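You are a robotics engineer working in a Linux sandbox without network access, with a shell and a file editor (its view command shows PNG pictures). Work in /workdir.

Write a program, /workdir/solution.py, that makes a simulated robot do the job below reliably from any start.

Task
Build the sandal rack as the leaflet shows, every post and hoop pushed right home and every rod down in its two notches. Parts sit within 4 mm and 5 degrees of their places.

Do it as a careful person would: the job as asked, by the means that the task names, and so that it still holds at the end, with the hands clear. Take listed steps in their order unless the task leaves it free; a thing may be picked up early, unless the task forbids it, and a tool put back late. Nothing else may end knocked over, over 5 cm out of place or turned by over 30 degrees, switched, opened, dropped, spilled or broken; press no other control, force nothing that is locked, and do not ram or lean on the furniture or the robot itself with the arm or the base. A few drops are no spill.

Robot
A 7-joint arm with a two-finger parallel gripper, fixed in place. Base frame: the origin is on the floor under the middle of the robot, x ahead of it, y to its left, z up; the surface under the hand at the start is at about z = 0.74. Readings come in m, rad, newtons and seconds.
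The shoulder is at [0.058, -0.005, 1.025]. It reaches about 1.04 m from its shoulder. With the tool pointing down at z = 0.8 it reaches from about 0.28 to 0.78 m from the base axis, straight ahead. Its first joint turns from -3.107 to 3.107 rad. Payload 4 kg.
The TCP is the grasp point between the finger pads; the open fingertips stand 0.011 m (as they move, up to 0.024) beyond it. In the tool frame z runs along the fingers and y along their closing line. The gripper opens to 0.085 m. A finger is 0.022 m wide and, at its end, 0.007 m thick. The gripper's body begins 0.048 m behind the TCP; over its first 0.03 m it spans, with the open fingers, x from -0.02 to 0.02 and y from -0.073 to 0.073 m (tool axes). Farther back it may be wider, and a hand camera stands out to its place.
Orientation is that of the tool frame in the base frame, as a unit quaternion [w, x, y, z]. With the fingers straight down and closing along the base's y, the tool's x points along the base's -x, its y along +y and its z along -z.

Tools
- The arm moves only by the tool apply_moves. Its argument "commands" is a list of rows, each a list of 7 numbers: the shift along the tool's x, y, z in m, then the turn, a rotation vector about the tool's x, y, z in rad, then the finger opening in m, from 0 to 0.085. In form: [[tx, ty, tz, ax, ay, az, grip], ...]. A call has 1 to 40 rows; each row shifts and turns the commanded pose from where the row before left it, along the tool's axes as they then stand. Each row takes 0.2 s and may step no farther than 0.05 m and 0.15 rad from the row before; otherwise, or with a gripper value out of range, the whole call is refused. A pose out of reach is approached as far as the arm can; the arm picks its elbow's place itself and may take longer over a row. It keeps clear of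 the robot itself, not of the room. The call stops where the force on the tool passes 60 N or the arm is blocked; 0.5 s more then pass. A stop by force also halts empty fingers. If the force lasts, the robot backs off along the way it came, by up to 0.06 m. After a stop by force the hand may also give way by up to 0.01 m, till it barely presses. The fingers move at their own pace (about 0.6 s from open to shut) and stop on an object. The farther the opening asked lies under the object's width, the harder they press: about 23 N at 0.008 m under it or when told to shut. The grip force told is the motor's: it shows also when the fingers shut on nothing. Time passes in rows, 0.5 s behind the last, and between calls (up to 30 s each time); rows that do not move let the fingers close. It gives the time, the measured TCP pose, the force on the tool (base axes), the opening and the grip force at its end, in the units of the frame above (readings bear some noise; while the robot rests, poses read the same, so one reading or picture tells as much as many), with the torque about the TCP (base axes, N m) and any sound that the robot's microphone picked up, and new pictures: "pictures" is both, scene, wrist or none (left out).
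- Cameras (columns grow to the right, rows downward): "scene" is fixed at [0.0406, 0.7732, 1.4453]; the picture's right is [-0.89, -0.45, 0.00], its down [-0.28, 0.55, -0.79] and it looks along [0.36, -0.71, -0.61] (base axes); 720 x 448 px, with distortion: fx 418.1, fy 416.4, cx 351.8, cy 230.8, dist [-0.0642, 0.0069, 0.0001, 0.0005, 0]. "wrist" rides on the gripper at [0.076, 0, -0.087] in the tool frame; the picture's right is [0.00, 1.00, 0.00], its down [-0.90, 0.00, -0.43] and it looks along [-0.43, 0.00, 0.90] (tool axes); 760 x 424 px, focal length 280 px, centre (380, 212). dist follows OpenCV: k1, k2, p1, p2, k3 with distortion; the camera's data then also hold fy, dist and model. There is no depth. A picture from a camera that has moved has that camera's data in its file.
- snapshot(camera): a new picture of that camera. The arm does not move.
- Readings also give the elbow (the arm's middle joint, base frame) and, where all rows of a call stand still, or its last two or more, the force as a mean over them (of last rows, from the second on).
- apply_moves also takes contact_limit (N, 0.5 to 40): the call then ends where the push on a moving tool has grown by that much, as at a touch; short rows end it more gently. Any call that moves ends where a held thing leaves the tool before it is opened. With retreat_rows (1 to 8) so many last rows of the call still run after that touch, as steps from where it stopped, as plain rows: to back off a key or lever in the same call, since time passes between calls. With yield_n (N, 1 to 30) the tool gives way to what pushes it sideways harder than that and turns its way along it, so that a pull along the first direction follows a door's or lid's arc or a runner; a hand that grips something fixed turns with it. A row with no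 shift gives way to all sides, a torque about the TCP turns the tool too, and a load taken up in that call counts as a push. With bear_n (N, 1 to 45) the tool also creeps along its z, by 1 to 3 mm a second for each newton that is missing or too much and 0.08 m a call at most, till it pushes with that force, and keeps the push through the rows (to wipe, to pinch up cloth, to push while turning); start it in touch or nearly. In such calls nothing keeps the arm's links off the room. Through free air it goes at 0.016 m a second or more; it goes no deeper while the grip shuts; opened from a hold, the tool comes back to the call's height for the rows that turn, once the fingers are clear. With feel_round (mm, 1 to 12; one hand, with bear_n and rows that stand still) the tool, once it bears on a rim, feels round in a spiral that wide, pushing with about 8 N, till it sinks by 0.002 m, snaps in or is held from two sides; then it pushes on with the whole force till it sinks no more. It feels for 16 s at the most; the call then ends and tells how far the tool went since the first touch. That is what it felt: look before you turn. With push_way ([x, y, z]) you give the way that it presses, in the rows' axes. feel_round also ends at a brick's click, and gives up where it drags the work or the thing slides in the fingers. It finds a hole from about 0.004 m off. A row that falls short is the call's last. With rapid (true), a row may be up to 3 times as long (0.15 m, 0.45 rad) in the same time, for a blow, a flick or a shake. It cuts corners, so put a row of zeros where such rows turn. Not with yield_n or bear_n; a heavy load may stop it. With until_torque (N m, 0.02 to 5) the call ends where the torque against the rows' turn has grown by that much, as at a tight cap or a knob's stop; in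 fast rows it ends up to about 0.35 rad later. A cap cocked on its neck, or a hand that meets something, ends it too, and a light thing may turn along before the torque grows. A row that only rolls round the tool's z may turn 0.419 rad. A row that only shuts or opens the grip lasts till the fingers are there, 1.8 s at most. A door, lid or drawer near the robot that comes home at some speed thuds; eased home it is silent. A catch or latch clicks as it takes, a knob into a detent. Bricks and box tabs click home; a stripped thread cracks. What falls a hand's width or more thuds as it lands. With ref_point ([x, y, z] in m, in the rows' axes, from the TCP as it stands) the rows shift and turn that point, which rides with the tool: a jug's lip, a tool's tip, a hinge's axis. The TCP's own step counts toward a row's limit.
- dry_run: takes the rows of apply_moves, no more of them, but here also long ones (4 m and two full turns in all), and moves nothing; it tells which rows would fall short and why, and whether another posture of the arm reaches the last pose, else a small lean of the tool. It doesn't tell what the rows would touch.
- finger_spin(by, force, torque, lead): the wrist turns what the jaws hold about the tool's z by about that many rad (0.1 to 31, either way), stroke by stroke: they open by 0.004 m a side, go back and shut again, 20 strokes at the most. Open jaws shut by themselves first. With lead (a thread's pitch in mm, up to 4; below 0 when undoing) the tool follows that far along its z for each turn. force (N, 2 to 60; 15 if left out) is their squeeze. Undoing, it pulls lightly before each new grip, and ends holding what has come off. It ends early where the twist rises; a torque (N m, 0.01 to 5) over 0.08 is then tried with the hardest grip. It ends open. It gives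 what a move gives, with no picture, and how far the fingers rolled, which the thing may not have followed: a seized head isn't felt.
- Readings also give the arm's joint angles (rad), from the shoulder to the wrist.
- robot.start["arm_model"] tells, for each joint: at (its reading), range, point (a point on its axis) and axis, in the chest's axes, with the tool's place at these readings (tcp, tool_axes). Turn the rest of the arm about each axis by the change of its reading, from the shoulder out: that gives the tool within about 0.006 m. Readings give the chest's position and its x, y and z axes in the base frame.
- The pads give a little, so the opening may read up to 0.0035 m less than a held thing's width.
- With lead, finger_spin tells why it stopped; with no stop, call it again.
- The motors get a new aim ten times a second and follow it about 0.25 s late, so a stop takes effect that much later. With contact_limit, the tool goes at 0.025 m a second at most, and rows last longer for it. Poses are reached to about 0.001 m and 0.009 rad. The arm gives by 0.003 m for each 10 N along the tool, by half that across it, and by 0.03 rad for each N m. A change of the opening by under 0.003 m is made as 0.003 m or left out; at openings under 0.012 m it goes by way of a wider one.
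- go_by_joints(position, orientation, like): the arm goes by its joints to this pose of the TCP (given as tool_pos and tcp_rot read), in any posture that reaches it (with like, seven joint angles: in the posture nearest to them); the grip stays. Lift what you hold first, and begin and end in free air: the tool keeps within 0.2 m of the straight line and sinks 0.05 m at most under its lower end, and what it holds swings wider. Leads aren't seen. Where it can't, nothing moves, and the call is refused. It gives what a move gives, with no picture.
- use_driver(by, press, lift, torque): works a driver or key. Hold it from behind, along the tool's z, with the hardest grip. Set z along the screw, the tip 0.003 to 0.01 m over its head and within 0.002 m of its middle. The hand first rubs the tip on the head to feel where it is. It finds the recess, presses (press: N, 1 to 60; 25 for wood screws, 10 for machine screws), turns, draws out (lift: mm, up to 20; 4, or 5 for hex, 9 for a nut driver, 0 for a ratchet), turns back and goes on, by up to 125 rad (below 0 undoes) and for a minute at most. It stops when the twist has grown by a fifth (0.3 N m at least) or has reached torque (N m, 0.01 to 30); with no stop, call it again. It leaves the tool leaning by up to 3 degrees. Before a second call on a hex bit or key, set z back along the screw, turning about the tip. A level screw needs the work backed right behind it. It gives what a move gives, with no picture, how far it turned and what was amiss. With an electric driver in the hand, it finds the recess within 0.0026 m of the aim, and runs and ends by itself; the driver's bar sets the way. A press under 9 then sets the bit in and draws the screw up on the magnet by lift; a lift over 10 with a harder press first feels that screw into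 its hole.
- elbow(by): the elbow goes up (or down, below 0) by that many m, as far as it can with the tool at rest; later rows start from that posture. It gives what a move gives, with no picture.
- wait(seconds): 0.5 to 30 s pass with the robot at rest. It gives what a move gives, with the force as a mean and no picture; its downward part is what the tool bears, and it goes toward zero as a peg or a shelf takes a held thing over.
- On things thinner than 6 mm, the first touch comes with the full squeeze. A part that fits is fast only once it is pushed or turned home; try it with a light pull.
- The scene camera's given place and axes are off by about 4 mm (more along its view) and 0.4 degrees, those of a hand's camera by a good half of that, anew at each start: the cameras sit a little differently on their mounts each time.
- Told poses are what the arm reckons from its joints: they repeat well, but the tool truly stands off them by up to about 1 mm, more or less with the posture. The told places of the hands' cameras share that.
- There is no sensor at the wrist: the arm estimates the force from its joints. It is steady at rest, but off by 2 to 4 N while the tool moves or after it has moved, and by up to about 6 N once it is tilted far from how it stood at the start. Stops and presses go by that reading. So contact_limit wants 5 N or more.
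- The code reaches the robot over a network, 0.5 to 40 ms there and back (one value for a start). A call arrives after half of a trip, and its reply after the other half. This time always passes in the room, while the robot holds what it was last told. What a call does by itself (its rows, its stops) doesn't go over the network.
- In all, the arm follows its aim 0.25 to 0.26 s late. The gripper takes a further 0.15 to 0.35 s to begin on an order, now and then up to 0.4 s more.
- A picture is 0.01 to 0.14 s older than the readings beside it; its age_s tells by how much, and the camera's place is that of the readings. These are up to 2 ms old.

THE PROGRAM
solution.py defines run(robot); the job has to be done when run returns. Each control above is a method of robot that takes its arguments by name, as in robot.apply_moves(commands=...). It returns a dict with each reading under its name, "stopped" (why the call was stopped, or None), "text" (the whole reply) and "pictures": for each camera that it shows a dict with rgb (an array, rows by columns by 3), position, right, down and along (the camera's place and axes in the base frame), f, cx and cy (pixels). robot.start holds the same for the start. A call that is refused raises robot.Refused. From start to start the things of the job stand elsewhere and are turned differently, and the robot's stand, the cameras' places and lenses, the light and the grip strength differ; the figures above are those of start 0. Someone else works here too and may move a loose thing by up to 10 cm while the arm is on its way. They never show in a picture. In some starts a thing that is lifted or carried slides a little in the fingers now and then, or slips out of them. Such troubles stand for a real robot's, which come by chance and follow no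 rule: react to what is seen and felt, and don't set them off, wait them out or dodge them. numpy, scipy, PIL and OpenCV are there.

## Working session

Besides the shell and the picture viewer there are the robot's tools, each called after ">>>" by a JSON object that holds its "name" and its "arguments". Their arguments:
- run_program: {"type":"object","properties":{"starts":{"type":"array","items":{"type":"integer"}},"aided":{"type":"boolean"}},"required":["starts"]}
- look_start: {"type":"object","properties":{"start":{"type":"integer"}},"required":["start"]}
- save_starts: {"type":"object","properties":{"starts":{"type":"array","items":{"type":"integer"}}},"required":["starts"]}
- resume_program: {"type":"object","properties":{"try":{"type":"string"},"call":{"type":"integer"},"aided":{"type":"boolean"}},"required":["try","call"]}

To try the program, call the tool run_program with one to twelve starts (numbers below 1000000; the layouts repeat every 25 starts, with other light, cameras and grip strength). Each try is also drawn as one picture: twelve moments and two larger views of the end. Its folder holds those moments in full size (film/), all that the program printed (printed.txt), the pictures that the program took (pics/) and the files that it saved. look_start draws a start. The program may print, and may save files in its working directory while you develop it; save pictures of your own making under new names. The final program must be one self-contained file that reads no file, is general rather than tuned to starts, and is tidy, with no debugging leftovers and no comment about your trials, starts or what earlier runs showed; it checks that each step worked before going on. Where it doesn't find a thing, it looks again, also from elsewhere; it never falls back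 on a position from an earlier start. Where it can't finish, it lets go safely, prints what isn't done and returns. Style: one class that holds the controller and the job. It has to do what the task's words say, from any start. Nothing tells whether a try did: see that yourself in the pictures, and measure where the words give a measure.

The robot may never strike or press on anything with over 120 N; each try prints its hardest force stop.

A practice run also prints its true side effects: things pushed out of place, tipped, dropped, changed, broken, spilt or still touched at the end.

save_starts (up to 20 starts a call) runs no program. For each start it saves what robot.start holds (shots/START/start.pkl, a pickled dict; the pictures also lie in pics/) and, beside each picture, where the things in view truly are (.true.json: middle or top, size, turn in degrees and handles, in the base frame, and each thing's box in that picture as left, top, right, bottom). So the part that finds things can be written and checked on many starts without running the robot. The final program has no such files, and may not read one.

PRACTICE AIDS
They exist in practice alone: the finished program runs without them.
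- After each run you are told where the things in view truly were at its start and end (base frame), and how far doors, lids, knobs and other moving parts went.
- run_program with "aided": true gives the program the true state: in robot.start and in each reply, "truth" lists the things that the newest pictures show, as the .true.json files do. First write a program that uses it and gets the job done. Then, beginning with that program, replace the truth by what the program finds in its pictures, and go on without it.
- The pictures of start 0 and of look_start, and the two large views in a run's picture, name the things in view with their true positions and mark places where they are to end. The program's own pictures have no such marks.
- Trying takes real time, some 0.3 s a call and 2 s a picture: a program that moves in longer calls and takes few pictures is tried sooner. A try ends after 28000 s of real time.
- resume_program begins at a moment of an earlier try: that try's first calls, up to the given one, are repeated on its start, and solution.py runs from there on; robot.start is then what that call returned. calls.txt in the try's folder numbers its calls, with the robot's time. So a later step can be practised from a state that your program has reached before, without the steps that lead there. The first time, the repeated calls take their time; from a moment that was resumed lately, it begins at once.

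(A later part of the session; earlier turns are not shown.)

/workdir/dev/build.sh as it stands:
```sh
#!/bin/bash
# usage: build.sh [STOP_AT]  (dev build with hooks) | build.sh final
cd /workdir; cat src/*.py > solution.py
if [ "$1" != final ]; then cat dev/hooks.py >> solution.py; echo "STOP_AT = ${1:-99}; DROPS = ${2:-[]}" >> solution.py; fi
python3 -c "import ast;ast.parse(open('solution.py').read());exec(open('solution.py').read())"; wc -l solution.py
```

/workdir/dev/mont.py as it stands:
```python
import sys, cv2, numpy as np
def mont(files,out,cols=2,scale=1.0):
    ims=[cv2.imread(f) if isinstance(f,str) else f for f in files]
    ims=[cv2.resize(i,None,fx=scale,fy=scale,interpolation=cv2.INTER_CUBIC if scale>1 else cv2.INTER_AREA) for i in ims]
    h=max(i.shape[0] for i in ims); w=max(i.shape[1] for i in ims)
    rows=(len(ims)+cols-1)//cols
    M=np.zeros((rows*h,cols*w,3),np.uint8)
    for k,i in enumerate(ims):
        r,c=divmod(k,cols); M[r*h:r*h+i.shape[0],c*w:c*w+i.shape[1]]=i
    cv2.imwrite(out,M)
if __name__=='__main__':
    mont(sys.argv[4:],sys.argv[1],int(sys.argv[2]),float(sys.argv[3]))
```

```bash
cd /workdir; cat src/c_see.py src/d_find.py
```

```text
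    # ---------------------------------------------------------------- measuring in pictures

    def camera(self, view):
        return view.told @ self.mount

    @staticmethod
    def pixels(view, points):
        """Where points of the camera's own frame lie in its picture."""
        return points[..., :2] / np.maximum(points[..., 2:], 1e-4) * view.f + view.centre

    @staticmethod
    def behind(boxes, eye, points):
        """Which points have one of the boxes between them and the eye."""
        ray = (points - eye)[:, None]
        ray = np.where(abs(ray) < 1e-9, 1e-9, ray)
        a, b = (boxes[:, 0] - eye) / ray, (boxes[:, 1] - eye) / ray
        enter, leave = np.minimum(a, b).max(2), np.maximum(a, b).min(2)
        return ((enter < leave) & (enter < 1) & (enter > 0)).any(1)

    def silhouette(self, form, eye, up):
        """Edge points of a shape as seen from the eye: place, outward normal and colour of each.

        Of a chrome shaft that lies level, only the bright stripe along its top shows from afar.
        """
        edges, cones = [], []
        for (points, colour), (low, high) in zip(form.solids, form.bounds):
            nearest = np.clip(eye, low, high) - eye + 1e-9
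            axis = unit(nearest)
            side = unit(np.cross(axis, (0.31, 0.57, 0.76)))
            rays = points - eye
            flat = rays @ np.c_[side, np.cross(axis, side)] / np.maximum(rays @ axis, 1e-4)[:, None]
            loop = cv2.convexHull((flat * 1000).astype(np.float32), returnPoints=False)[:, 0]
            corner = rays[np.r_[loop, loop[0]]]
            normals = unit(np.cross(corner[:-1], corner[1:]))
            normals *= -np.sign(normals @ rays.mean(0))[:, None]
            run = np.r_[0, np.cumsum(norm(np.diff(corner, axis=0), axis=1))]
            at = np.arange(0.0005, run[-1], min(form.spacing * max(norm(nearest), 0.08), run[-1] / 40))
            k = np.searchsorted(run, at) - 1
            places = eye + corner[k] + unit(corner[k + 1] - corner[k]) * (at - run[k])[:, None]
            if colour == SHEEN and abs(up[0]) < 0.5 and norm(nearest) > form.afar:
                places = places + high[1] * (up - normals[k]) / 2
            elif colour == SHEEN:
                colour = CHROME
            edges.append(np.stack([places, normals[k], np.tile(colour, (len(k), 1))], 1))
            cones.append(normals)
        owner = np.repeat(np.arange(len(edges)), [len(e) for e in edges])
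        edges = np.vstack(edges)
        outside = edges[:, 0] + 0.001 * edges[:, 1]
        keep = np.ones(len(edges), bool)
        for k, (_, colour) in enumerate(form.solids):
            covered = (((outside - eye) @ cones[k].T).max(1) < 0) & (owner != k)
            alike = (edges[:, 2] == colour).all(1)
            if not alike.all():
                covered &= alike | self.behind(form.bounds[k:k + 1], eye, outside)
            keep &= ~covered
        place, out, face, colour = form.marks.transpose(1, 0, 2)
        normals = unit(np.cross(np.cross(face, out), place - eye))
        normals *= np.sign((normals * out).sum(1))[:, None]
        facing = (unit(eye - place) * face).sum(1) > 0.25
        return np.vstack([edges[keep], np.stack([place, normals, colour], 1)[facing]])

    def edge_profiles(self, part, T, view, width, form=None):
        """For each visible edge point of a part at pose T: how strong an edge lies how far off it."""
        camera, form = self.camera(view), form or KIT[part.kind]
        to_camera = inv(camera) @ T
        rough = self.pixels(view, moved(to_camera, form.skin[::3]))
        if not ((rough > 0) & (rough < view.size)).all(1).any():
            return None
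        edges = self.silhouette(form, inv(to_camera)[:3, 3], T[2, :3])
        spots = self.pixels(view, moved(to_camera, edges[:, 0]))
        edges = edges[((spots > 3) & (spots < view.size - 4)).all(1)]
        world = moved(T, edges[:, 0] + 0.001 * edges[:, 1])
        hidden = np.zeros(len(edges), bool)
        covers = [(view.tool, hand_boxes(view.gap)[:-3])]
        covers += [(other.pose, KIT[other.kind].boxes) for other in self.things
                   if other is not part and other is not view.held]
        if view.held and view.held is not part:
            covers.append((view.tool @ view.held.grip, KIT[view.held.kind].boxes))
        for where, boxes in covers:
            back = inv(where)
            hidden |= self.behind(boxes, moved(back, camera[:3, 3]), moved(back, world))
        place, normal, colour = edges[~hidden].transpose(1, 0, 2)
        if not len(place):
            return None
        seen, across = moved(to_camera, place), (normal @ to_camera[:3, :3].T)[:, :2]
        spots, way = self.pixels(view, seen), unit(across)
        grid = spots[:, None] + np.arange(-2 * width - 1, 2 * width + 2)[:, None] / 2 * way[:, None]
        left, right = (cv2.remap(view.image, (grid + way[:, None, ::-1] * (i, -i) * 0.7).astype(np.float32), None,
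                                 cv2.INTER_CUBIC, borderMode=cv2.BORDER_REPLICATE) for i in BOTH)
        tones = (left + right) / 2
        fall, slant = tones[:, :-2] - tones[:, 2:], (left - right)[:, 1:-1]
        tinted = (fall @ colour[:, :, None] - abs(slant @ colour[:, :, None]))[..., 0]
        strength = np.where(colour.any(1)[:, None], tinted, norm(fall, axis=2) - norm(slant, axis=2))
        strength = np.maximum(strength, 0) / (cv2.blur(tones[:, 1:-1].mean(2), (25, 1)) + 0.25 * view.level)
        gain = normal * (view.f / seen[:, 2] / norm(across, axis=1))[:, None]
        return Record(place=place, gain=gain, strength=strength.astype(np.float32), spots=spots, way=way,
                      hidden=hidden.sum())

    @staticmethod
    def nearest_edges(strength):
        """Offset in pixels of the best edge near the middle of each profile, and its weight."""
        middle = strength.shape[1] // 2
        inner, rows = strength[:, 1:-1], np.arange(len(strength))
        peaks = inner * ((inner >= strength[:, :-2]) & (inner > strength[:, 2:]))
        k = (peaks * np.exp(-((np.arange(1, 2 * middle) - middle) / 4.0) ** 2)).argmax(1)
        a, b, c = (strength[rows, k + i] for i in range(3))
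        offset = (k + 1 - middle + np.clip(0.5 * (a - c) / np.minimum(a - 2 * b + c, -1e-9), -1, 1)) / 2
        return offset, np.clip((peaks[rows, k] - 0.015) / 0.06, 0, 1)

    def fit(self, part, views, play=None, start=None, riders=(), form=None):
        """Moves a part's model onto its edges in the views.

        play is how far it may be off along and about its own axes. For the held part, the pose and the
        play are in the tool frame. riders are slots whose parts move with it and lend it their edges.
        Gives the pose, the number and the share of edge points found, and as evidence the hits less the misses.
        """
        held = part is self.held
        first = start if start is not None else part.grip if held else part.pose
        frame = np.eye(4) if held else first
        members = [(part, np.eye(4))] + [(slot.part, slot.place) for slot in riders]
        play, x, T = np.array(play or KIT[part.kind].play), np.zeros(6), first
        for width in (30, 10, 3, 3, 3):
            slope, strength, hidden = [], [], 0
            for (member, place), view in product(members, views):
                edges = self.edge_profiles(member, view.tool @ T if held else T @ place, view, width, form)
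                if edges:
                    local = inv(frame) @ T @ place
                    gain = edges.gain @ local[:3, :3].T
                    slope.append(np.c_[gain, np.cross(moved(local, edges.place), gain)] * play)
                    strength.append(edges.strength)
                    hidden += edges.hidden
            if sum(map(len, slope)) < 20:
                return Record(pose=first, hits=0, share=0.0, evidence=0)
            slope, strength = np.vstack(slope), np.vstack(strength)
            if width > 3:
                x = x + self.search(slope, strength, x, width / 30)
            else:
                offset, weight = self.nearest_edges(strength)
                change = np.zeros(6)
                for _ in range(4):
                    w = weight / (1 + ((offset - slope @ change) / 0.6) ** 2) ** 2
                    change = np.linalg.solve(slope.T * w @ slope + np.eye(6), slope.T * w @ offset - x)
                x = x + change
                hits = np.sum((weight > 0.15) & (abs(offset - slope @ change) < 1.3))
            T = frame @ pose((x * play)[:3], (x * play)[3:]) @ inv(frame) @ first
        if not held:
            lowest = min(moved(T, points)[:, 2].min() for points, _ in KIT[part.kind].solids)
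            T = raised(T, max(self.table - lowest, 0))
        return Record(pose=T, hits=hits, share=hits / (len(slope) + 0.15 * hidden), evidence=2 * hits - len(slope))

    def recognise(self, thing, views, play=None):
        """Fits a loose thing. Lying chrome may show by its stripe or as a whole: the best match counts."""
        form, match = KIT[thing.kind], self.fit(thing, views, play)
        for afar in (0, np.inf):
            if form.solids[0][1] == SHEEN and abs(thing.pose[2, 0]) < 0.5 and 0.2 < match.share < 0.7:
                other = self.fit(thing, views, play, form=Record(**{**vars(form), "afar": afar}))
                match = max(match, other, key=attrgetter("share"))
        return match

    def search(self, slope, strength, x, scale):
        """Annealed random search for the change of pose that puts most edge points on edges."""
        pick = self.random.permutation(len(slope))[:500]
        slope, merit = slope[pick].astype(np.float32), strength[pick] ** 2
        merit = merit / (merit + 0.06 ** 2)
        merit[:, [0, -1]] = 0
        length, rows = merit.shape[1], np.arange(len(merit))
        typical = np.percentile(norm(slope, axis=1), 80)
        best = np.zeros((1, 6))
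        for size in scale * 0.5 ** np.arange(5):
            soft = cv2.GaussianBlur(merit, (0, 1), float(np.clip(0.4 * size * typical, 1, 6)))
            tries = best[self.random.integers(len(best), size=900)] + self.random.normal(size=(900, 6)) * size
            tries = np.vstack([best, tries])
            index = np.clip(2 * tries.astype(np.float32) @ slope.T + length / 2, 0, length - 1).astype(np.int32)
            score = soft[rows, index].mean(1) - 0.002 * ((tries + x) ** 2).sum(1)
            best = tries[np.argsort(-score)[:12]]
        return best[0]

    def sighting(self, thing, view, lowest):
        """The edge points of a thing, from a height up, that a view shows clearly, and where it shows them."""
        match = self.fit(thing, [view], (0.003, 0.003, 0.003, 0.005, 0.005, 0.01))
        edges = self.edge_profiles(thing, match.pose, view, 3)
        if not edges or match.share < 0.5:
            return np.zeros((0, 3)), np.zeros((0, 2)), np.zeros((0, 2))
        offset, weight = self.nearest_edges(edges.strength)
        clear = (weight > 0.5) & (abs(offset) < 1) & (edges.place[:, 2] > lowest)
        return edges.place[clear], (edges.spots + offset[:, None] * edges.way)[clear], edges.way[clear]

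    def solve_mount(self, views):
        """Finds how the camera really sits on the hand, from the pads and from the sockets seen from all round.

        The arm is a little off in each posture, so each view gets a small shift of its own.
        """
        sockets = [self.sighting(self.base, view, 0.03) for view in views]
        pads = [self.sighting(Record(kind="open pads", pose=view.tool), view, -1) for view in views]
        if sum(len(place) > 50 for place, _, _ in sockets) < 4:
            return False
        spread = np.r_[[0.004] * 6, 1, 1, 0.01, 0.002, 0.002, 1, [0.0006] * 3 * len(views)]

        def misfit(x):
            mount, T, errors = pose(x[:3], x[3:6]), self.base.pose @ pose(x[6:9], x[9:12]), []
            for view, shift, *sightings in zip(views, x[12:].reshape(-1, 3), sockets, pads):
                for where, (place, spots, way) in zip((pose(shift) @ T, view.tool), sightings):
                    errors.append(((self.pixels(view, moved(inv(view.told @ mount) @ where, place)) - spots) * way).sum(1))
            errors = np.concatenate(errors)
            return np.r_[errors / (1 + errors ** 2) ** 0.25, 2 * x / spread]

        result = least_squares(misfit, 0 * spread, x_scale="jac")
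        if np.percentile(abs(result.fun), 85) > 0.8:
            return False
        x = result.x
        self.mount, self.base.pose = pose(x[:3], x[3:6]), self.base.pose @ pose(x[6:9], (0, 0, x[11]))
        self.table = self.base.pose[2, 3]
        return True

    # ---------------------------------------------------------------- finding things

    def cue(self, view, colour, without=()):
        """How teal, dark or shiny each pixel is; and its weight, which is nil on the hand and on the given parts."""
        red, green, blue = view.image.transpose(2, 0, 1)
        if colour == TEAL:
            value = ((green - red) / (green + red + 0.1 * view.level) - 0.04) / 0.1
        elif colour == DARK:
            value = np.minimum(0.2 - (red - blue) / (red + blue + 1), 1 - red / np.percentile(red, 75)) / 0.1
        else:
            value = cv2.morphologyEx(np.log(blue + 0.1 * view.level), cv2.MORPH_TOPHAT, np.ones((25, 25))) / 0.5
        weight = np.outer(*(np.hanning(n) ** 0.5 for n in view.size[::-1])).astype(np.float32)
        for where, boxes in [(view.tool, hand_boxes(view.gap)[:-3])] + [(p.pose, KIT[p.kind].boxes) for p in without]:
            for spots in self.pixels(view, moved(inv(self.camera(view)) @ where, corners(boxes))).reshape(-1, 8, 2):
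                cv2.fillConvexPoly(weight, cv2.convexHull(np.clip(spots, -5000, 5000).astype(np.int32)), 0)
        return np.dstack([np.clip(value, 0, 1) * weight, weight])

    def chart(self, views, cues, height):
        """The views' cues laid onto a level plane, as a map from above."""
        total = 0
        for view, cue in zip(views, cues):
            back = inv(self.camera(view))
            lens = np.array([(view.f, 0, view.centre[0]), (0, view.f, view.centre[1]), (0, 0, 1)])
            warp = lens @ np.c_[back[:3, :2] * CELL, moved(back, (*CHART_CORNER, height))]
            total = total + cv2.warpPerspective(cue, warp, CHART_SIZE, flags=cv2.INTER_LINEAR | cv2.WARP_INVERSE_MAP)
        return total[..., 0] / (total[..., 1] + 0.1)

    def guesses(self, kind, views):
        """Poses at which the map from above resembles the top of a part, the likeliest first."""
        colour = KIT[kind].solids[0][1]
        cues, found = [self.cue(view, colour) for view in views], []
        for rest in KIT[kind].rests + [POST_ON_STAND] * (kind == "post"):
            solids = [moved(rest, points) for points, own in KIT[kind].solids if own == colour]
            top = max(points[:, 2].max() for points in solids)
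            tops = [points[points[:, 2] > top - 0.009, :2] / CELL for points in solids]
            chart = self.chart(views, cues, self.table + top - 0.002)
            radius = int(norm(np.vstack(tops), axis=1).max()) + 8
            best, heading = np.zeros_like(chart), np.zeros_like(chart)
            for yaw in np.arange(0, PI, 3 / (radius - 8)):
                inside = np.zeros((2 * radius + 1,) * 2, np.float32)
                for outline in filter(len, tops):
                    turned = (outline @ pose(turn=(0, 0, yaw))[:2, :2].T + radius) * 16
                    cv2.fillConvexPoly(inside, cv2.convexHull(turned.round().astype(np.int32)), 1, shift=4)
                around = cv2.dilate(inside, np.ones((11, 11))) - cv2.dilate(inside, np.ones((3, 3)))
                score = cv2.filter2D(chart, -1, inside / inside.sum() - around / around.sum())
                heading[score > best] = yaw
                best = np.maximum(best, score)
            for row, column in np.argwhere((best > 0.2) & (best == cv2.dilate(best, np.ones((11, 11))))):
                place = (*(CHART_CORNER + CELL * np.array((column, row))), self.table)
                found.append((best[row, column], pose(place, (0, 0, heading[row, column])) @ rest))
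        return [T for _, T in sorted(found, key=lambda item: -item[0])]

    def rummage(self, kind, views, place):
        """Poses in any position round a place that suit a part, for one that has fallen onto other things."""
        form, cell = KIT[kind], 2 * CELL
        cues = [self.cue(view, form.solids[0][1], self.parts()) for view in views]
        low = np.maximum((place[:2] - 0.33 - CHART_CORNER) / CELL, 0).astype(int)
        origin, (column, row) = np.r_[CHART_CORNER + CELL * low, self.table], low
        layers = [self.chart(views, cues, height)[row:row + 330:2, column:column + 330:2].T
                  for height in np.arange(self.table, self.skyline() + 0.06, cell)]
        ridges = [np.maximum(layer - gaussian_filter(layer, 3), 0) for layer in layers]
        volume = np.pad(np.dstack(ridges)[1:-1, 1:-1, 1:-1], 1)

        def scores(field, turns, middles):
            cells = (turns.as_matrix() @ form.core.T + (middles - origin)[:, :, None]) / cell
            return map_coordinates(field, cells.transpose(1, 0, 2), order=1, cval=-0.2).mean(1)

        odds, count, best = volume.ravel().astype(float) ** 4 + 1e-12, 150000, np.arange(300)
        anchors = np.unravel_index(self.random.choice(odds.size, count, p=odds / odds.sum()), volume.shape)
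        angles = self.random.uniform(-1, 1, (count, 3)) ** (1, 3, 1) * (PI, PI / 2, PI)
        turns = Rotation.from_euler("xyz", angles)
        middles = origin + cell * np.transpose(anchors) - turns.apply(self.random.choice(form.core, count))
        for size in (0.008, 0.005, 0.003, 0.0015):
            field = gaussian_filter(volume, 0.7 * size / cell)
            if len(middles) > len(best):
                pick = np.argsort(-scores(field, turns, middles))[best]
                turns, middles = turns[pick], middles[pick]
            for _ in range(8):
                steps, pick = self.random.normal(size=(len(best), 40, 6)) * size, best.repeat(40)
                steps = (steps * np.linspace(0, 1.5, 40)[:, None]).reshape(-1, 6)
                turns = turns[pick] * Rotation.from_rotvec(steps[:, 3:] * (30, 8, 8))
                middles = middles[pick] + turns.apply(steps[:, :3] * (2, 1, 1))
                pick = 40 * best + scores(field, turns, middles).reshape(-1, 40).argmax(1)
                turns, middles = turns[pick], middles[pick]
        found, rolls = [], bool(form.play[3])
        turns = Rotation.from_euler("xyz", turns.as_euler("xyz") * (rolls, 1, 1))
        for k in np.argsort(-scores(field, turns, middles)):
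            T = pose(middles[k], turns[k].as_rotvec())
            if all(cdist(moved(T, form.core), moved(other, form.core)).min(1).max() > 0.008 for other in found):
                found.append(T)
        found = [Record(kind=kind, pose=T) for T in found if self.possible(kind, T)]
        play = (0.01, 0.003, 0.003, 0.1 * rolls, *[0.007 / form.core[:, 0].max()] * 2)
        return [self.recognise(part, views, play).pose for part in found[:24]]

    def perches(self, kind):
        """Poses of a part that has fallen straight into the next slot, or has stuck in its mouth."""
        slot = self.next_slot(kind)
        seat = self.base.pose @ slot.place
        foot = pose(moved(seat, KIT[kind].feet).mean(0))
        leans = [lean for k in range(4) for lean in circle(0, Z, 0.12 * k, 7 * k + 1)[0]]
        return [seat] + [raised(foot @ pose(turn=lean) @ inv(foot) @ seat, 0.8 * slot.depth) for lean in leans]

    @staticmethod
    def gaps(points, things):
        """For each thing, how far the points are from it."""
        return [distances(moved(inv(thing.pose), points), KIT[thing.kind].boxes) for thing in things]

    def outside(self, area, T):
        """How far a pose is outside an area of the bench."""
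        place = (inv(self.bench.pose) @ T)[:2, 3]
        return norm(place - np.clip(place, area[0][:2], area[1][:2]))

    def possible(self, kind, T):
        """Whether a thing could be at a pose: on the bench, resting on something, and not where a known part is."""
        if not self.bench:
            return True
        core, surface = moved(T, KIT[kind].core), moved(T, KIT[kind].skin)
        if self.outside(BENCH_TOP, T) or any(np.median(gap) < 0.006 for gap in self.gaps(core, self.parts())):
            return False
        grounded = surface[:, 2].min() < self.table + 0.025
        return grounded or np.min(self.gaps(surface, self.things)) < 0.015

    def find(self, kind, views, count, poses):
        """Adds up to so many things of a kind, near those of the poses at which its outline fits best.

        If there are too few, the next best match is noted as a place for a closer look.
        The leaflet's foot resembles a lying post, so it takes a better match there.
        """
        def clear(match):
            at_leaflet = self.bench and not self.outside(LEAFLET, match.pose)
            return match.share > KIT[kind].enough + (0.1 if at_leaflet else 0) and match.hits > 80

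        rough = [self.recognise(Record(kind=kind, pose=T), views) for T in poses if self.possible(kind, T)]
        matches, found = [self.recognise(Record(kind=kind, pose=m.pose), views) for m in rough if m.share > 0.3], []
        for match in sorted(matches, key=lambda m: -m.share - clear(m)):
            if len(found) == count or not self.possible(kind, match.pose):
                continue
            if not clear(match):
                new = all(norm(match.pose[:2, 3] - place[:2]) > 0.08 for place in self.lost_at[kind])
                if new and match.share > KIT[kind].enough - 0.08:
                    self.lost_at[kind].append(match.pose[:3, 3])
                break
            found.append(Record(kind=kind, pose=match.pose, views=views, failures=0))
            self.things.append(found[-1])
        return found

    def forget(self, thing):
        self.things = [other for other in self.things if other is not thing]
        for slot in self.slots:
            if slot.part is thing:
                slot.part = None

    def next_slot(self, kind=None):
        return next((slot for slot in self.slots if not slot.part and kind in (None, slot.kind)), None)

    def top_tier(self):
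        """The filled slots from the highest rails up."""
        filled = [slot for slot in self.slots if slot.part]
        rails = max((slot.step for slot in filled if slot.kind == "rail"), default=0)
        return [slot for slot in filled if slot.step >= rails]

    def parts(self):
        return [thing for thing in self.things if hasattr(KIT[thing.kind], "grasps")]

    def loose(self, kind=None):
        return [p for p in self.parts() if kind in (None, p.kind) and all(slot.part is not p for slot in self.slots)]

    def missing(self, kind):
        return KIT[kind].count - sum(thing.kind == kind for thing in self.things + [self.held] if thing)

    def look_round(self):
        """Pictures of the whole table, each time from slightly other places."""
        self.rounds += 1
        shift = np.sin(2.4 * self.rounds)
        height = max(self.table + 0.31, self.skyline() + 0.08) + (0.11 if self.held else 0)
        self.jaws = 0 if self.held else OPEN
        stations = SURVEY if to_polar(self.tool)[1] > 0 else SURVEY[::-1]
        return [self.travel(from_polar(radius - 0.03 * abs(shift), bearing + 0.15 * shift, height, 0, -0.44))
                for radius, bearing in stations]

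    def look_at(self, place, clearance):
        """Pictures of a place from four sides, with the hand so high over what stands there."""
        radius, bearing = np.clip(to_polar(pose(place) @ DOWN)[:2], (0.33, -PI), (0.6, PI))
        height = self.skyline(from_polar(radius, bearing, 0)[:3, 3], 0.16) + clearance
        return [self.travel(from_polar(radius, bearing, height + lift, spin=spin))
                for spin, lift in ((2.2, 0.03), (0.75, 0), (-0.75, 0), (-2.2, 0.03))]

    def find_base(self):
        """Finds the base, and on it how the camera sits; gives the pictures of the table."""
        views = self.look_round()
        for guess in self.guesses("base", views)[:2]:
            self.base = Record(kind="base", pose=guess)
            self.base.pose, self.things = self.fit(self.base, views).pose, [self.base]
            near = self.look_at(self.base.pose[:3, 3], 0.06)
            if self.solve_mount(near + views) and self.solve_mount(near + views):
                return views
        self.base, self.things = None, []
        raise RuntimeError("the base was not found")

    def take_stock(self):
        """Looks over the table, keeps what still lies where it lay, and searches for the rest."""
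        if self.base:
            views = self.look_round()
            self.measure_rack(views, search=True)
        else:
            views = self.find_base()
        if not self.bench:
            for pattern in self.find("eight posts", views, 1, self.guesses("eight posts", views)[:18]):
                pattern.kind, self.bench = "post stand", Record(kind="rod cradle", pose=pose(pattern.pose[:3, 3]))
                self.things.append(self.bench)
                self.in_stand = [pattern.pose @ pose(MM * c) @ KIT["post"].rests[0] for c in STAND_HOLES]
                self.find("post", views, 8, self.in_stand)
        if not self.bench:
            raise RuntimeError("the posts were not found")
        for kind in ("hoop", "rail", "rod", "post"):
            self.count_parts(kind, views)

    def count_parts(self, kind, views):
        """Accounts for all parts of a kind, and searches where parts of that kind were lost, each time elsewhere.

        Chrome parts can be hard to see: a doubtful one counts as gone only if one too many lies about.
        """
        gone, unseen, places = [], [], self.lost_at[kind]
        for part in self.loose(kind):
            match = self.recognise(part, views)
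            part.pose, part.views = match.pose, views
            if match.share < 0.57:
                gone.append(part)
            elif match.share < 0.7 and part.failures:
                unseen.append(part)
        fitted = [slot.part for slot in (self.slots if kind == "rod" else self.top_tier()) if slot.kind == kind]
        checks = [(self.fit(part, views), part) for part in filter(None, fitted)]
        for match, part in sorted(checks, key=lambda check: -check[0].evidence):
            if match.evidence < -40:
                (gone if kind in PLASTIC and match.share < 0.35 else unseen).append(part)
        poses = [part.pose for part in gone] + (self.in_stand if kind == "post" else [])
        for part in gone:
            places.append(part.pose[:3, 3])
            self.forget(part)
        count = self.missing(kind) + len(unseen)
        if not count:
            return
        if self.missing(kind) and places and not self.held:
            places.insert(0, places.pop())
            views = views + self.look_at(places[0], 0.08)
            poses += self.rummage(kind, views, places[0]) + self.perches(kind)
        guesses = [T for T in self.guesses(kind, views) if self.possible(kind, T)]
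        for part in self.find(kind, views, count, poses + guesses[:240 if kind == "post" else 35 + 3 * count]):
            if kind == "hoop" and part.pose[2, 2] > 0.9 and part.pose[2, 3] < self.table + 0.08:
                self.things.append(Record(kind="hoop stand", pose=part.pose))
        while self.missing(kind) < 0:
            self.forget(unseen.pop())

    def measure_rack(self, views, search=False):
        """Measures the base together with the rails on it. It slides easily, so this is done often."""
        rails = [slot for slot in self.slots if slot.part and slot.kind == "rail"]
        matches = [self.fit(self.base, views, riders=rails)]
        if matches[0].share < 0.5 and search:
            for guess, flip in product(self.guesses("base", views)[:3], (0, PI)):
                start = guess @ pose(turn=flip * Z)
                if start[:3, 0] @ self.base.pose[:3, 0] > 0:
                    rough = self.fit(self.base, views, (0.01, 0.01, 0, 0, 0, 0.05), start, rails)
                    matches.append(self.fit(self.base, views, start=rough.pose, riders=rails))
        match = max(matches, key=lambda m: m.share)
        if match.share < 0.35:
            raise RuntimeError("the base is not where it was")
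        self.base.pose = match.pose
        for slot in self.slots:
            if slot.part:
                slot.part.pose = match.pose @ slot.place
```

```bash
cd /workdir/dev; cat t9.py t31.py hooks.py ed.py
```

```text
from off import *
rng=np.random.default_rng(int(sys.argv[1]) if len(sys.argv)>1 else 0)
def layout(st):
    TT={}
    for c in('scene','wrist'):
        for t in json.load(open(f'/workdir/shots/{st}/pics/000_{c}.true.json'))['things']: TT[(t['name'],tuple(t['centre']))]=t
    b=blank(); b.things=[Record(kind=k,pose=T,failures=0) for k,T in (truepose(t) for t in TT.values() if t['name'] in('rack base','short post','side rail','shelf rod','end hoop'))]
    b.base=[t for t in b.things if t.kind=='base'][0]
    s=np.max([t.pose[:2,3] for t in b.things if t.kind=='post'],0)-(.027,.075)
    b.bench=Record(kind='rod cradle',pose=pose((*s,.74))); b.things+=[Record(kind='post stand',pose=pose((*s,.74),PI/2*Z)),b.bench]
    b.slots=[Record(step=step,kind=kind,depth=depth*MM,place=place,cost=0,part=None) for step,(kind,depth,places) in enumerate(STEPS,2) for place in places]
    extra=dict(rod=[pose((.225,.80,.009),PI/2*Z)]+CRADLE[::-1][1:],hoop=[pose((.275+d,.82,.076),PI/2*Z) for d in(0,.05)],rail=[pose((.15,.02,.022),PI/2*Z),pose((.15,-.1,.022),PI/2*Z)],post=[])
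    b.things=[t for t in b.things if t.kind!='post']; extra['post']=[pose(turn=PI/2*Z)@pose(MM*c)@KIT['post'].rests[0] for c in STAND_HOLES]
    for k in extra: b.things+=[Record(kind=k,failures=0,pose=b.bench.pose@T) for T in extra[k][:max(0,b.missing(k))]]
    return b
def play(b,upto=20):
    out=[]
    for it in range(50):
        slot=next((s for s in b.slots[:upto] if not s.part),None)
        if not slot: return out
        p=next(filter(None,b.plans(slot)),None)
        if not p: return out+[f'FAIL {slot.kind} {[q.pose[:3,3] for q in b.loose(slot.kind)]}']
        part=p.part; T=p.tool; D=b.base.pose@b.placing(p.spots or [slot],inv(p.grasp.tool),p.grasp.opening,p.cloud)[1]; b.forget(part); b.things.append(part)
        if p.spots: out.append(f'RELAY {part.kind}[g{p.grasp.cost:.1f} {p.cost:.1f} r{to_polar(part.pose)[0]:.2f} tilt{np.degrees(np.arccos(-T[2,2])):.0f} ->{D[:2,3]}]'); part.failures=0
        else:
            slot.part=part
            if p.cost>6: out.append(f'{slot.kind}[g{p.grasp.cost:.1f} {p.cost:.1f} tilt{np.degrees(np.arccos(-T[2,2])):.0f}]')
        part.pose=D
    return out+['FAIL loop']
if __name__=='__main__':
  for st in range(25):
    b=layout(st)
    if len(sys.argv)>1:
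        r=max((t for t in b.things if t.kind=='rail'),key=lambda t:norm(t.pose[:2,3])); r.pose=pose(0.08*unit(r.pose[:3,3]*(1,1,0)))@r.pose@pose(turn=rng.normal()*.3*Z)
    t0=time.time(); out=play(b); print(st,f'{time.time()-t0:.0f}s',*out,flush=True)
"""random fallen parts on the table with the rack built so far: is there a plan?"""
from t9 import *
kind,upto=sys.argv[2],int(sys.argv[3])
for st in (2,7,13,20,11):
    b=layout(st); play(b,upto); slot=b.slots[upto]; part=b.loose(kind)[0]; out=[]
    for k in range(7):
        others=KDTree(b.obstacles(but=part)[:,:2])
        while 1:
            T=pose((*from_polar(rng.uniform(.28,.8),rng.uniform(-1.1,1),0)[:2,3],.739),rng.uniform(-PI,PI)*Z)@KIT[kind].rests[-1]
            if T[0,3]>.27 and others.query(moved(T,KIT[kind].core)[:,:2])[0].min()>.012: break
        part.pose=T; t=time.time(); p=b.plan([part],slot)
        out.append((f'{p.cost:.0f}' if p else f'NONE{T[:2,3]}')+f'({time.time()-t:.0f}s)')
    print(st,*out,flush=True)


# ======== dev hooks
import pickle, time, traceback, os
np.set_printoptions(suppress=True, precision=1, linewidth=200)
LOG = dict(views=[], fits=[], events=[], truth=[])
OUT = []
def say(*a): OUT.append(' '.join(map(str, a)))
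_print = print
def print(*a):
    say('PRINT', *a)
    if not str(a[0]).startswith('Not done') and OUT.count(OUT[-1]) < 3: _print(*a)
def d6(A, B): return np.r_[(A - B)[:3, 3] * 1e3, rotvec(A @ inv(B)) * 1e3].round(1).tolist()
def wrap(name, after=None, before=None):
    f = getattr(RackBuilder, name)
    def g(s, *a, **k):
        c = before(s, *a, **k) if before else None
        r = f(s, *a, **k)
        if after: after(s, c, r, *a, **k)
        return r
    setattr(RackBuilder, name, g)
def a_read(s, c, r, reply):
    s.reply = reply; s.calls = getattr(s, 'calls', -1) + 1
    p = (reply.get('pictures') or {}).get('wrist')
    if p:
        s.view.id = len(LOG['views'])
        LOG['views'].append(dict(jpg=cv2.imencode('.jpg', p['rgb'], [cv2.IMWRITE_JPEG_QUALITY, 97, cv2.IMWRITE_JPEG_SAMPLING_FACTOR, cv2.IMWRITE_JPEG_SAMPLING_FACTOR_444])[1], told=s.view.told, tool=s.view.tool, gap=s.gap, f=p['f'], centre=s.view.centre, call=s.calls,
            held=s.held and (s.held.kind, s.held.grip), truth=reply.get('truth')))
    LOG.setdefault('joints', []).append(reply['joint angles'])
    if 'out of reach' in reply['text']: say('    SHORT', s.calls, [l for l in reply['text'].split('\n') if 'out of reach' in l][0][40:200], reply['joint angles'])
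    snd = [l for l in reply['text'].split('\n') if 'sound' in l or 'heard' in l or 'microphone' in l]
    if snd: say('    SOUND', s.calls, snd)
    if reply['stopped'] and 'as was asked' not in reply['stopped']: say('    STOP', s.calls, reply['stopped'][:200], np.array(reply['joint angles']), reply['tool_pos'], reply['wrist_force'], reply['finger_gap'])
wrap('read', a_read)
def a_fit(s, c, r, part, views, play=None, start=None, riders=(), form=None):
    ev = r.evidence; r = (r.pose, r.share); s.allfits = getattr(s, 'allfits', {}); s.allfits[r[0].tobytes()] = (round(r[1], 2), int(ev))
    if not getattr(s, 'quiet', 0):
        LOG['fits'].append(dict(kind=part.kind, views=[v.id for v in views], play=play, start=c, result=r, held=part is s.held, mount=s.mount, table=s.table, riders=[(x.part.kind, x.place) for x in riders],
            things=[(t.kind, t.pose, t is part or any(x.part is t for x in riders)) for t in s.things], grip=s.held and s.held.grip))
        say('    fit', len(LOG['fits']) - 1, part.kind, [v.id for v in views][-3:], d6(r[0], c), round(r[1], 2), ev)
wrap('fit', a_fit, lambda s, part, views, play=None, start=None, riders=(), form=None: start if start is not None else part.grip if part is s.held else part.pose)
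def hush(s, *a, **k): s.quiet = getattr(s, 'quiet', 0) + 1; return s.held and s.held.grip
def a_find(s, c, r, kind, views, count, poses=None):
    s.quiet -= 1
    if count: say('  find', kind, count, [(t.pose[:3, 3] * 1e3).round().astype(int).tolist() + [float(x) for x in s.allfits[t.pose.tobytes()]] for t in r], 'views', views[0].id)
wrap('find', a_find, hush)
wrap('look_at', lambda s, c, r, place, h: say('  look_at', place * 1e3, round(s.tool[2, 3], 2)))
def a_mount(s, c, r, views): s.quiet -= 1; say('  mount', r, d6(s.mount, np.eye(4)), s.base.pose[:3, 3] * 1e3)
wrap('solve_mount', a_mount, hush)
def a_grip(s, c, r, *a):
    s.quiet -= 1
    if s.held.kind in ('post', 'rod'): return
    LOG['events'].append(dict(what='grip', kind=s.held.kind, view=s.view.id, before=c, after=s.held.grip, mount=s.mount, things=[(t.kind, t.pose) for t in s.things]))
    f = KIT[s.held.kind].feet
    if s.held.grip is not c: say('    grip v', s.view.id, d6(s.held.grip, c), 'feet', ((moved(s.held.grip, f) - moved(c, f)) * 1e3).round(1).tolist(), *s.allfits.get(s.held.grip.tobytes(), ()))
wrap('measure_grip', a_grip, hush)
def a_probe(s, c, r, target, force, *a, **k): say('    probe', s.calls, force, 'left', (s.tool - target)[:3, 3] * 1e3, 'z', round(s.tool[2, 3] * 1e3, 1), 'F', s.reply['wrist_force'], 'stop' if s.stopped else '', 'gap', s.gap)
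wrap('probe', a_probe)
def a_settle(s, c, r, target, points): say('    settle', s.calls - c, ((moved(s.tool, points) - moved(target, points)) * 1e3).round(1).tolist())
wrap('settle', a_settle, lambda s, *a: s.calls)
def a_plan(s, c, r, *a, **k):
    if k.get('twice') is False: return
    if not r: return a[0] and say('    noplan', [(p.pose[:3, 3] * 1e3).round().tolist() for p in a[0]])
    T = r.part.pose @ r.twin @ r.grasp.tool
    say('    plan', r.part.pose[:3, 3] * 1e3, 'g', r.grasp.cost, 'RELAY' * bool(r.spots), f'DRAW {r.draw[:3, 3] * 1e3}' * bool(r.draw[:3, 3].any()), r.grasp.width, 'cost', round(r.cost, 1), 'tilt', round(np.degrees(np.arccos(min(1, -T[2, 2])))), np.array(posture(T)[1]))
wrap('plan', a_plan)
def b_fill(s, slot):
    i = [x is slot for x in s.slots].index(True)
    if i >= STOP_AT: raise KeyboardInterrupt
    say('SLOT', i, slot.kind, 'call', s.calls, 'view', len(LOG['views']), 't', s.reply['time'])
wrap('take', None, b_fill)
def a_peck(s, c, r, slot, offset):
    say('  peck', offset * 1e3, s.heights(slot) * 1e3, bool(r)); s.pecks = getattr(s, 'pecks', 0) + (not r)
wrap('peck', a_peck)
def a_rim(s, c, r, slot): say('  rim', d6(s.held.grip, c))
wrap('feel_rim', a_rim, lambda s, slot: s.held.grip)
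def a_inspect(s, c, r, slot, part):
    say('  inspect', np.array(r) * 1e3)
    s.marks = getattr(s, 'marks', []) + [f'{slot.kind[:2]}{r[0] * 1e3:.1f}/{r[1] * 1e3:.1f}' + (f'[{s.pecks}]' if s.pecks else '')]; s.pecks = 0
    T = s.reply.get('truth') or []
    for t in T:
        if t['name'] == 'rack base' or t['name'].endswith(slot.kind) and norm(np.array(t['centre']) - part.pose[:3, 3]) < 0.04: say('    TRUE', t['name'], t['centre'], t['yaw'], t['tilt'], t['foot_top_z'])
wrap('inspect', a_inspect)
wrap('measure_sway', lambda s, c, r, slot, views: say('  sway', slot.sway * 1e3))
wrap('unfold', lambda s, c, r: say('  unfold', c, s.reply['joint angles']), lambda s: s.reply['joint angles'])
def a_rum(s, c, r, kind, views, place): s.quiet -= 1; LOG['events'].append(dict(what='rummage', view=-1, kind=kind, views=[v.id for v in views], place=place, mount=s.mount, table=s.table, things=[(t.kind, t.pose) for t in s.things]))
wrap('rummage', a_rum, hush)
_send = RackBuilder.send
def dropping_send(s, poses, look=False, **k):
    """Test of the recovery: let go of the part somewhere on the way to the rack."""
    i = [not x.part for x in s.slots].index(True) if s.held else -1
    if i >= 0 and i in s.drops and len(poses) > 12 and not k:
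        s.drops.remove(i); n = int(s.dice.integers(3, len(poses)))
        held, s.held = s.held, None
        steps = [inv(a) @ b for a, b in zip([s.tool] + poses, poses)][:n + 2]
        rows = [[*t[:3, 3].tolist(), *rotvec(t).tolist(), 0.05 if j >= n else 0.] for j, t in enumerate(steps)] + [[0] * 6 + [.05]]
        for j in range(0, len(rows), 40): s.read(s.robot.apply_moves(commands=rows[j:j + 40]))
        say('  DROP', i, n, len(poses), s.tool[:3, 3] * 1e3); s.held = held
        s.read(s.robot.apply_moves(commands=[[0] * 7])); return _send(s, [s.tool])
    return _send(s, poses, look, **k)
RackBuilder.send = dropping_send
def test_fill(s, slot):
    s.fills = getattr(s, 'fills', 0) + 1; say('TESTFILL', s.fills); s.marks = getattr(s, 'marks', []) + [f'held@{s.calls}']
    if s.fills == 1: raise RuntimeError('test')
    if s.fills > 4: raise KeyboardInterrupt
    s.drops = [0]; slot.place = s.place_among([slot]); s.travel(s.tool_over(slot, 0.06))
def a_lay(s, c, r, place): say('  laid', c.pose[:3, 3] * 1e3, c.pose[2, :3].round(2).tolist(), [(t['centre'], t['tilt']) for t in s.reply.get('truth') or [] if t['name'].endswith(c.kind) and norm(t['centre'] - c.pose[:3, 3]) < 0.1])
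wrap('lay_down', a_lay, lambda s, place: s.held)
def b_shove(s, slot): say('  SHOVE', s.calls); LOG['events'].append(dict(what='shove', view=-1, kind=slot.kind, table=s.table, things=[(t.kind, t.pose, [x.part is t for x in s.slots]) for t in s.things]))
wrap('shove', None, b_shove)
def run(robot):
    t0 = time.time(); s = RackBuilder(robot)
    s.dice = np.random.default_rng(int(robot.start['pictures']['wrist']['rgb'].sum())); s.drops = [int(s.dice.choice(g)) for g in DROPS]
    if DROPS == [[-1]]: s.slots = s.slots[18:] * 3; RackBuilder.fill = test_fill
    try: s.build(); s.finish()
    except KeyboardInterrupt: pass
    except BaseException: say(traceback.format_exc()); print(traceback.format_exc()[-200:])
    print('filled', sum(bool(x.part) for x in s.slots), 'calls', s.calls, 'views', len(LOG['views']), 'real', round(time.time() - t0), 'cpu', round(time.process_time()), *getattr(s, 'marks', []))
    open('trace.txt', 'w').write('\n'.join(OUT) + '\n'); pickle.dump(LOG, open('log.pkl', 'wb'))
def sub(p,a,b):
    p='/workdir/'+p; s=open(p).read(); assert s.count(a)>=1,(p,a); open(p,'w').write(s.replace(a,b))
def between(p,a,b,new):
    p='/workdir/'+p; s=open(p).read(); i=s.index(a); j=s.index(b,i) if b else len(s); open(p,'w').write(s[:i]+new+s[j:])
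A,B,C,D,E,F,H='src/a_head.py','src/b_move.py','src/c_see.py','src/d_find.py','src/e_plan.py','src/f_job.py','dev/hooks.py'
```

```bash
cd /workdir/dev; export OMP_NUM_THREADS=1; cat off.py | head -40; ./build.sh; sed -i 's/cost=0,part=None)/cost=0,part=None,tries=0)/' t9.py; (timeout 560 python3 t9.py > /tmp/t9a.txt 2>&1 &) ; timeout 560 python3 t9.py 1 > /tmp/t9b.txt 2>&1; sleep 5; cut -c1-220 /tmp/t9a.txt; echo; cut -c1-220 /tmp/t9b.txt
```

```text
import sys,pickle,time,json
sys.path.insert(0,'/workdir/dev')
from mont import mont
import glob
exec(''.join(open(f).read() for f in sorted(glob.glob('/workdir/src/[a-y]_*.py'))))
np.set_printoptions(suppress=True,precision=2,linewidth=170)
CAMT=np.eye(4); CAMT[:3,3]=[0.0757,0,-0.0872]; CAMT[:3,:3]=Rotation.from_matrix(np.array([[0,1,0],[-0.9027,0,-0.4303],[-0.4303,0,0.9027]]).T).as_matrix()
def mkview(w,gap=0.085,held=None):
    T=np.eye(4); T[:3,:3]=Rotation.from_matrix(np.array([w['right'],w['down'],w['along']]).T).as_matrix(); T[:3,3]=w['position']
    im=cv2.GaussianBlur(w['rgb'].astype(np.float32),(0,0),0.7)
    return Record(told=T,tool=T@inv(CAMT),image=im,level=float(np.median(im)),f=w['f'],centre=np.array([w['cx'],w['cy']])-0.5,size=np.array(im.shape[1::-1]),gap=gap,held=held)
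def blank():
    b=RackBuilder.__new__(RackBuilder); b.mount=np.eye(4); b.things=[]; b.held=None; b.random=np.random.default_rng(0); b.table=0.74; b.bench=Record(kind='rod cradle',pose=pose((.36,-.47,.74))); b.missed=[]; b.slots=[]; b.lost_at={k:[] for k in KIT}; return b
def draw(b,parts,view,scale=2,held=False,crop=None):
    im=cv2.resize(np.clip(view.image*min(2,120/view.level),0,255).astype(np.uint8)[:,:,::-1],None,fx=scale,fy=scale,interpolation=cv2.INTER_CUBIC); A=[]
    for part,T in parts:
        e=b.edge_profiles(part,view.tool@T if held else T,view,3)
        if not e: continue
        o,w=b.nearest_edges(e.strength); A.append(e.spots)
        for s,oo,ww in zip(e.spots,o,w): cv2.circle(im,tuple(np.round((s+0.5)*scale-0.5).astype(int).tolist()),1,(0,255,255) if ww>0.25 and abs(oo)<1 else (0,0,255),-1)
    if crop and A:
        c=(np.vstack(A).mean(0)*scale).astype(int); x=np.clip(c[0]-crop[0]//2,0,im.shape[1]-crop[0]); y=np.clip(c[1]-crop[1]//2,0,im.shape[0]-crop[1]); im=im[y:y+crop[1],x:x+crop[0]]
    return im
def truepose(t):
    k={'rack base':'base','short post':'post','side rail':'rail','shelf rod':'rod','end hoop':'hoop'}[t['name']]
    c=np.array(t['centre'],float); yaw=np.radians(t['yaw']+(90 if k in('rail','hoop') else 0))
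    if k=='base': c[2]=0.74
    if k=='hoop': c[2]=t['foot_top_z'][1]-0.008
    return k,(pose(c)@UPRIGHT if k=='post' else pose(c,(0,0,yaw)))
1560 solution.py
0 11s RELAY rail[g3.0 9.2 r0.83 tilt30 ->[ 0.52 -0.49]] RELAY rod[g7.8 11.4 r0.59 tilt0 ->[0.45 0.29]]
1 11s RELAY rail[g3.0 8.3 r0.81 tilt30 ->[ 0.48 -0.44]] RELAY rod[g7.8 11.7 r0.58 tilt0 ->[0.31 0.34]]
2 10s rail[g2.6 7.1 tilt36] RELAY rod[g7.8 11.5 r0.66 tilt0 ->[0.37 0.34]]
3 10s RELAY rod[g7.8 11.5 r0.66 tilt0 ->[0.41 0.34]]
4 10s RELAY rod[g7.8 11.3 r0.65 tilt0 ->[0.36 0.39]]
5 13s RELAY rail[g3.0 8.2 r0.81 tilt30 ->[ 0.48 -0.35]] RELAY rod[g7.8 11.2 r0.58 tilt0 ->[0.4  0.34]]
6 12s RELAY rod[g7.8 11.6 r0.62 tilt0 ->[0.32 0.34]]
7 13s RELAY rail[g3.0 8.4 r0.82 tilt30 ->[ 0.53 -0.35]] RELAY rod[g7.8 11.2 r0.65 tilt0 ->[0.36 0.39]]
8 13s RELAY rail[g3.0 8.9 r0.82 tilt30 ->[ 0.43 -0.47]] RELAY rod[g7.8 11.4 r0.58 tilt0 ->[0.4  0.34]]
9 13s RELAY rail[g3.0 9.0 r0.79 tilt30 ->[ 0.52 -0.44]] RELAY rod[g7.8 11.7 r0.55 tilt0 ->[0.31 0.29]]
10 12s RELAY rod[g7.8 12.1 r0.66 tilt0 ->[0.55 0.34]]
11 14s RELAY rail[g3.2 9.6 r0.87 tilt32 ->[ 0.46 -0.51]] RELAY rod[g7.8 12.4 r0.53 tilt0 ->[0.45 0.24]]
12 12s rail[g0.8 6.7 tilt48] RELAY rod[g7.8 11.3 r0.62 tilt0 ->[0.41 0.34]]
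13 14s RELAY rail[g3.4 10.4 r0.90 tilt38 ->[ 0.52 -0.47]] RELAY rod[g7.8 11.6 r0.62 tilt0 ->[0.32 0.34]]
14 12s RELAY rod[g7.8 11.4 r0.62 tilt0 ->[0.41 0.34]]
15 14s RELAY rail[g2.7 7.3 r0.78 tilt19 ->[ 0.56 -0.43]] RELAY rod[g7.8 11.6 r0.62 tilt0 ->[0.32 0.34]]
16 7s
17 12s RELAY rod[g7.8 11.7 r0.55 tilt0 ->[0.31 0.29]]
18 11s RELAY rod[g7.8 11.4 r0.68 tilt0 ->[0.32 0.44]]
19 12s rail[g4.6 8.7 tilt36] RELAY rod[g7.8 11.7 r0.55 tilt0 ->[0.31 0.29]]
20 12s RELAY rod[g7.8 12.6 r0.65 tilt0 ->[0.32 0.39]]
21 12s RELAY rod[g7.8 12.4 r0.55 tilt0 ->[0.45 0.29]]
22 12s RELAY rod[g7.8 11.5 r0.58 tilt0 ->[0.31 0.34]]
23 8s rail[g0.8 6.6 tilt48]
24 12s RELAY rod[g7.8 11.7 r0.65 tilt0 ->[0.32 0.39]]

0 11s RELAY rail[g4.0 11.9 r0.91 tilt40 ->[ 0.6  -0.48]] RELAY rod[g7.8 11.4 r0.59 tilt0 ->[0.45 0.29]]
1 11s RELAY rail[g4.0 10.9 r0.89 tilt40 ->[ 0.5  -0.48]] RELAY rod[g7.8 11.7 r0.58 tilt0 ->[0.31 0.34]]
2 11s RELAY rail[g3.2 9.9 r0.87 tilt32 ->[ 0.6  -0.48]] RELAY rod[g7.8 11.5 r0.66 tilt0 ->[0.37 0.34]]
3 10s RELAY rod[g7.8 11.5 r0.66 tilt0 ->[0.41 0.34]]
4 10s RELAY rod[g7.8 11.3 r0.65 tilt0 ->[0.36 0.39]]
5 13s RELAY rail[g4.0 11.2 r0.89 tilt40 ->[ 0.43 -0.31]] RELAY rod[g7.8 11.2 r0.58 tilt0 ->[0.4  0.34]]
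6 13s rail[g2.8 10.2 tilt48] RELAY rod[g7.8 11.6 r0.62 tilt0 ->[0.32 0.34]]
7 13s RELAY rail[g4.0 11.7 r0.90 tilt40 ->[ 0.53 -0.39]] RELAY rod[g7.8 11.2 r0.65 tilt0 ->[0.36 0.39]]
8 14s RELAY rail[g4.0 12.1 r0.90 tilt40 ->[ 0.54 -0.55]] RELAY rod[g7.8 11.4 r0.58 tilt0 ->[0.4  0.34]]
9 14s RELAY rail[g4.0 10.1 r0.87 tilt30 ->[ 0.51 -0.48]] RELAY rod[g7.8 11.7 r0.55 tilt0 ->[0.31 0.29]]
10 12s RELAY rod[g7.8 12.1 r0.66 tilt0 ->[0.55 0.34]]
11 14s rail[g12.8 19.0 tilt48] RELAY rod[g7.8 12.4 r0.53 tilt0 ->[0.45 0.24]]
12 14s RELAY rail[g3.3 13.4 r0.98 tilt50 ->[ 0.53 -0.36]] RELAY rod[g7.8 11.3 r0.62 tilt0 ->[0.41 0.34]]
13 14s RELAY rail[g6.6 17.1 r0.98 tilt52 ->[ 0.53 -0.41]] RELAY rod[g7.8 11.6 r0.62 tilt0 ->[0.32 0.34]]
14 12s RELAY rod[g7.8 11.4 r0.62 tilt0 ->[0.41 0.34]]
15 14s RELAY rail[g3.2 9.3 r0.86 tilt32 ->[ 0.55 -0.44]] RELAY rod[g7.8 11.6 r0.62 tilt0 ->[0.32 0.34]]
16 9s RELAY rail[g3.4 10.2 r0.91 tilt38 ->[ 0.55 -0.43]]
17 13s rail[g2.6 6.6 tilt36] RELAY rod[g7.8 11.7 r0.55 tilt0 ->[0.31 0.29]]
18 11s RELAY rod[g7.8 11.4 r0.68 tilt0 ->[0.32 0.44]]
19 14s RELAY rail[g5.6 14.2 r0.98 tilt46 ->[ 0.52 -0.47]] RELAY rod[g7.8 11.7 r0.55 tilt0 ->[0.31 0.29]]
20 12s rail[g0.8 8.5 tilt48] RELAY rod[g7.8 12.6 r0.65 tilt0 ->[0.32 0.39]]
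21 13s rail[g0.8 8.0 tilt48] RELAY rod[g7.8 12.4 r0.55 tilt0 ->[0.45 0.29]]
22 13s RELAY rod[g7.8 11.5 r0.58 tilt0 ->[0.31 0.34]]
23 10s RELAY rail[g6.6 17.0 r1.02 tilt52 ->[ 0.52 -0.36]]
24 11s RELAY rod[g7.8 11.7 r0.65 tilt0 ->[0.32 0.39]]
```

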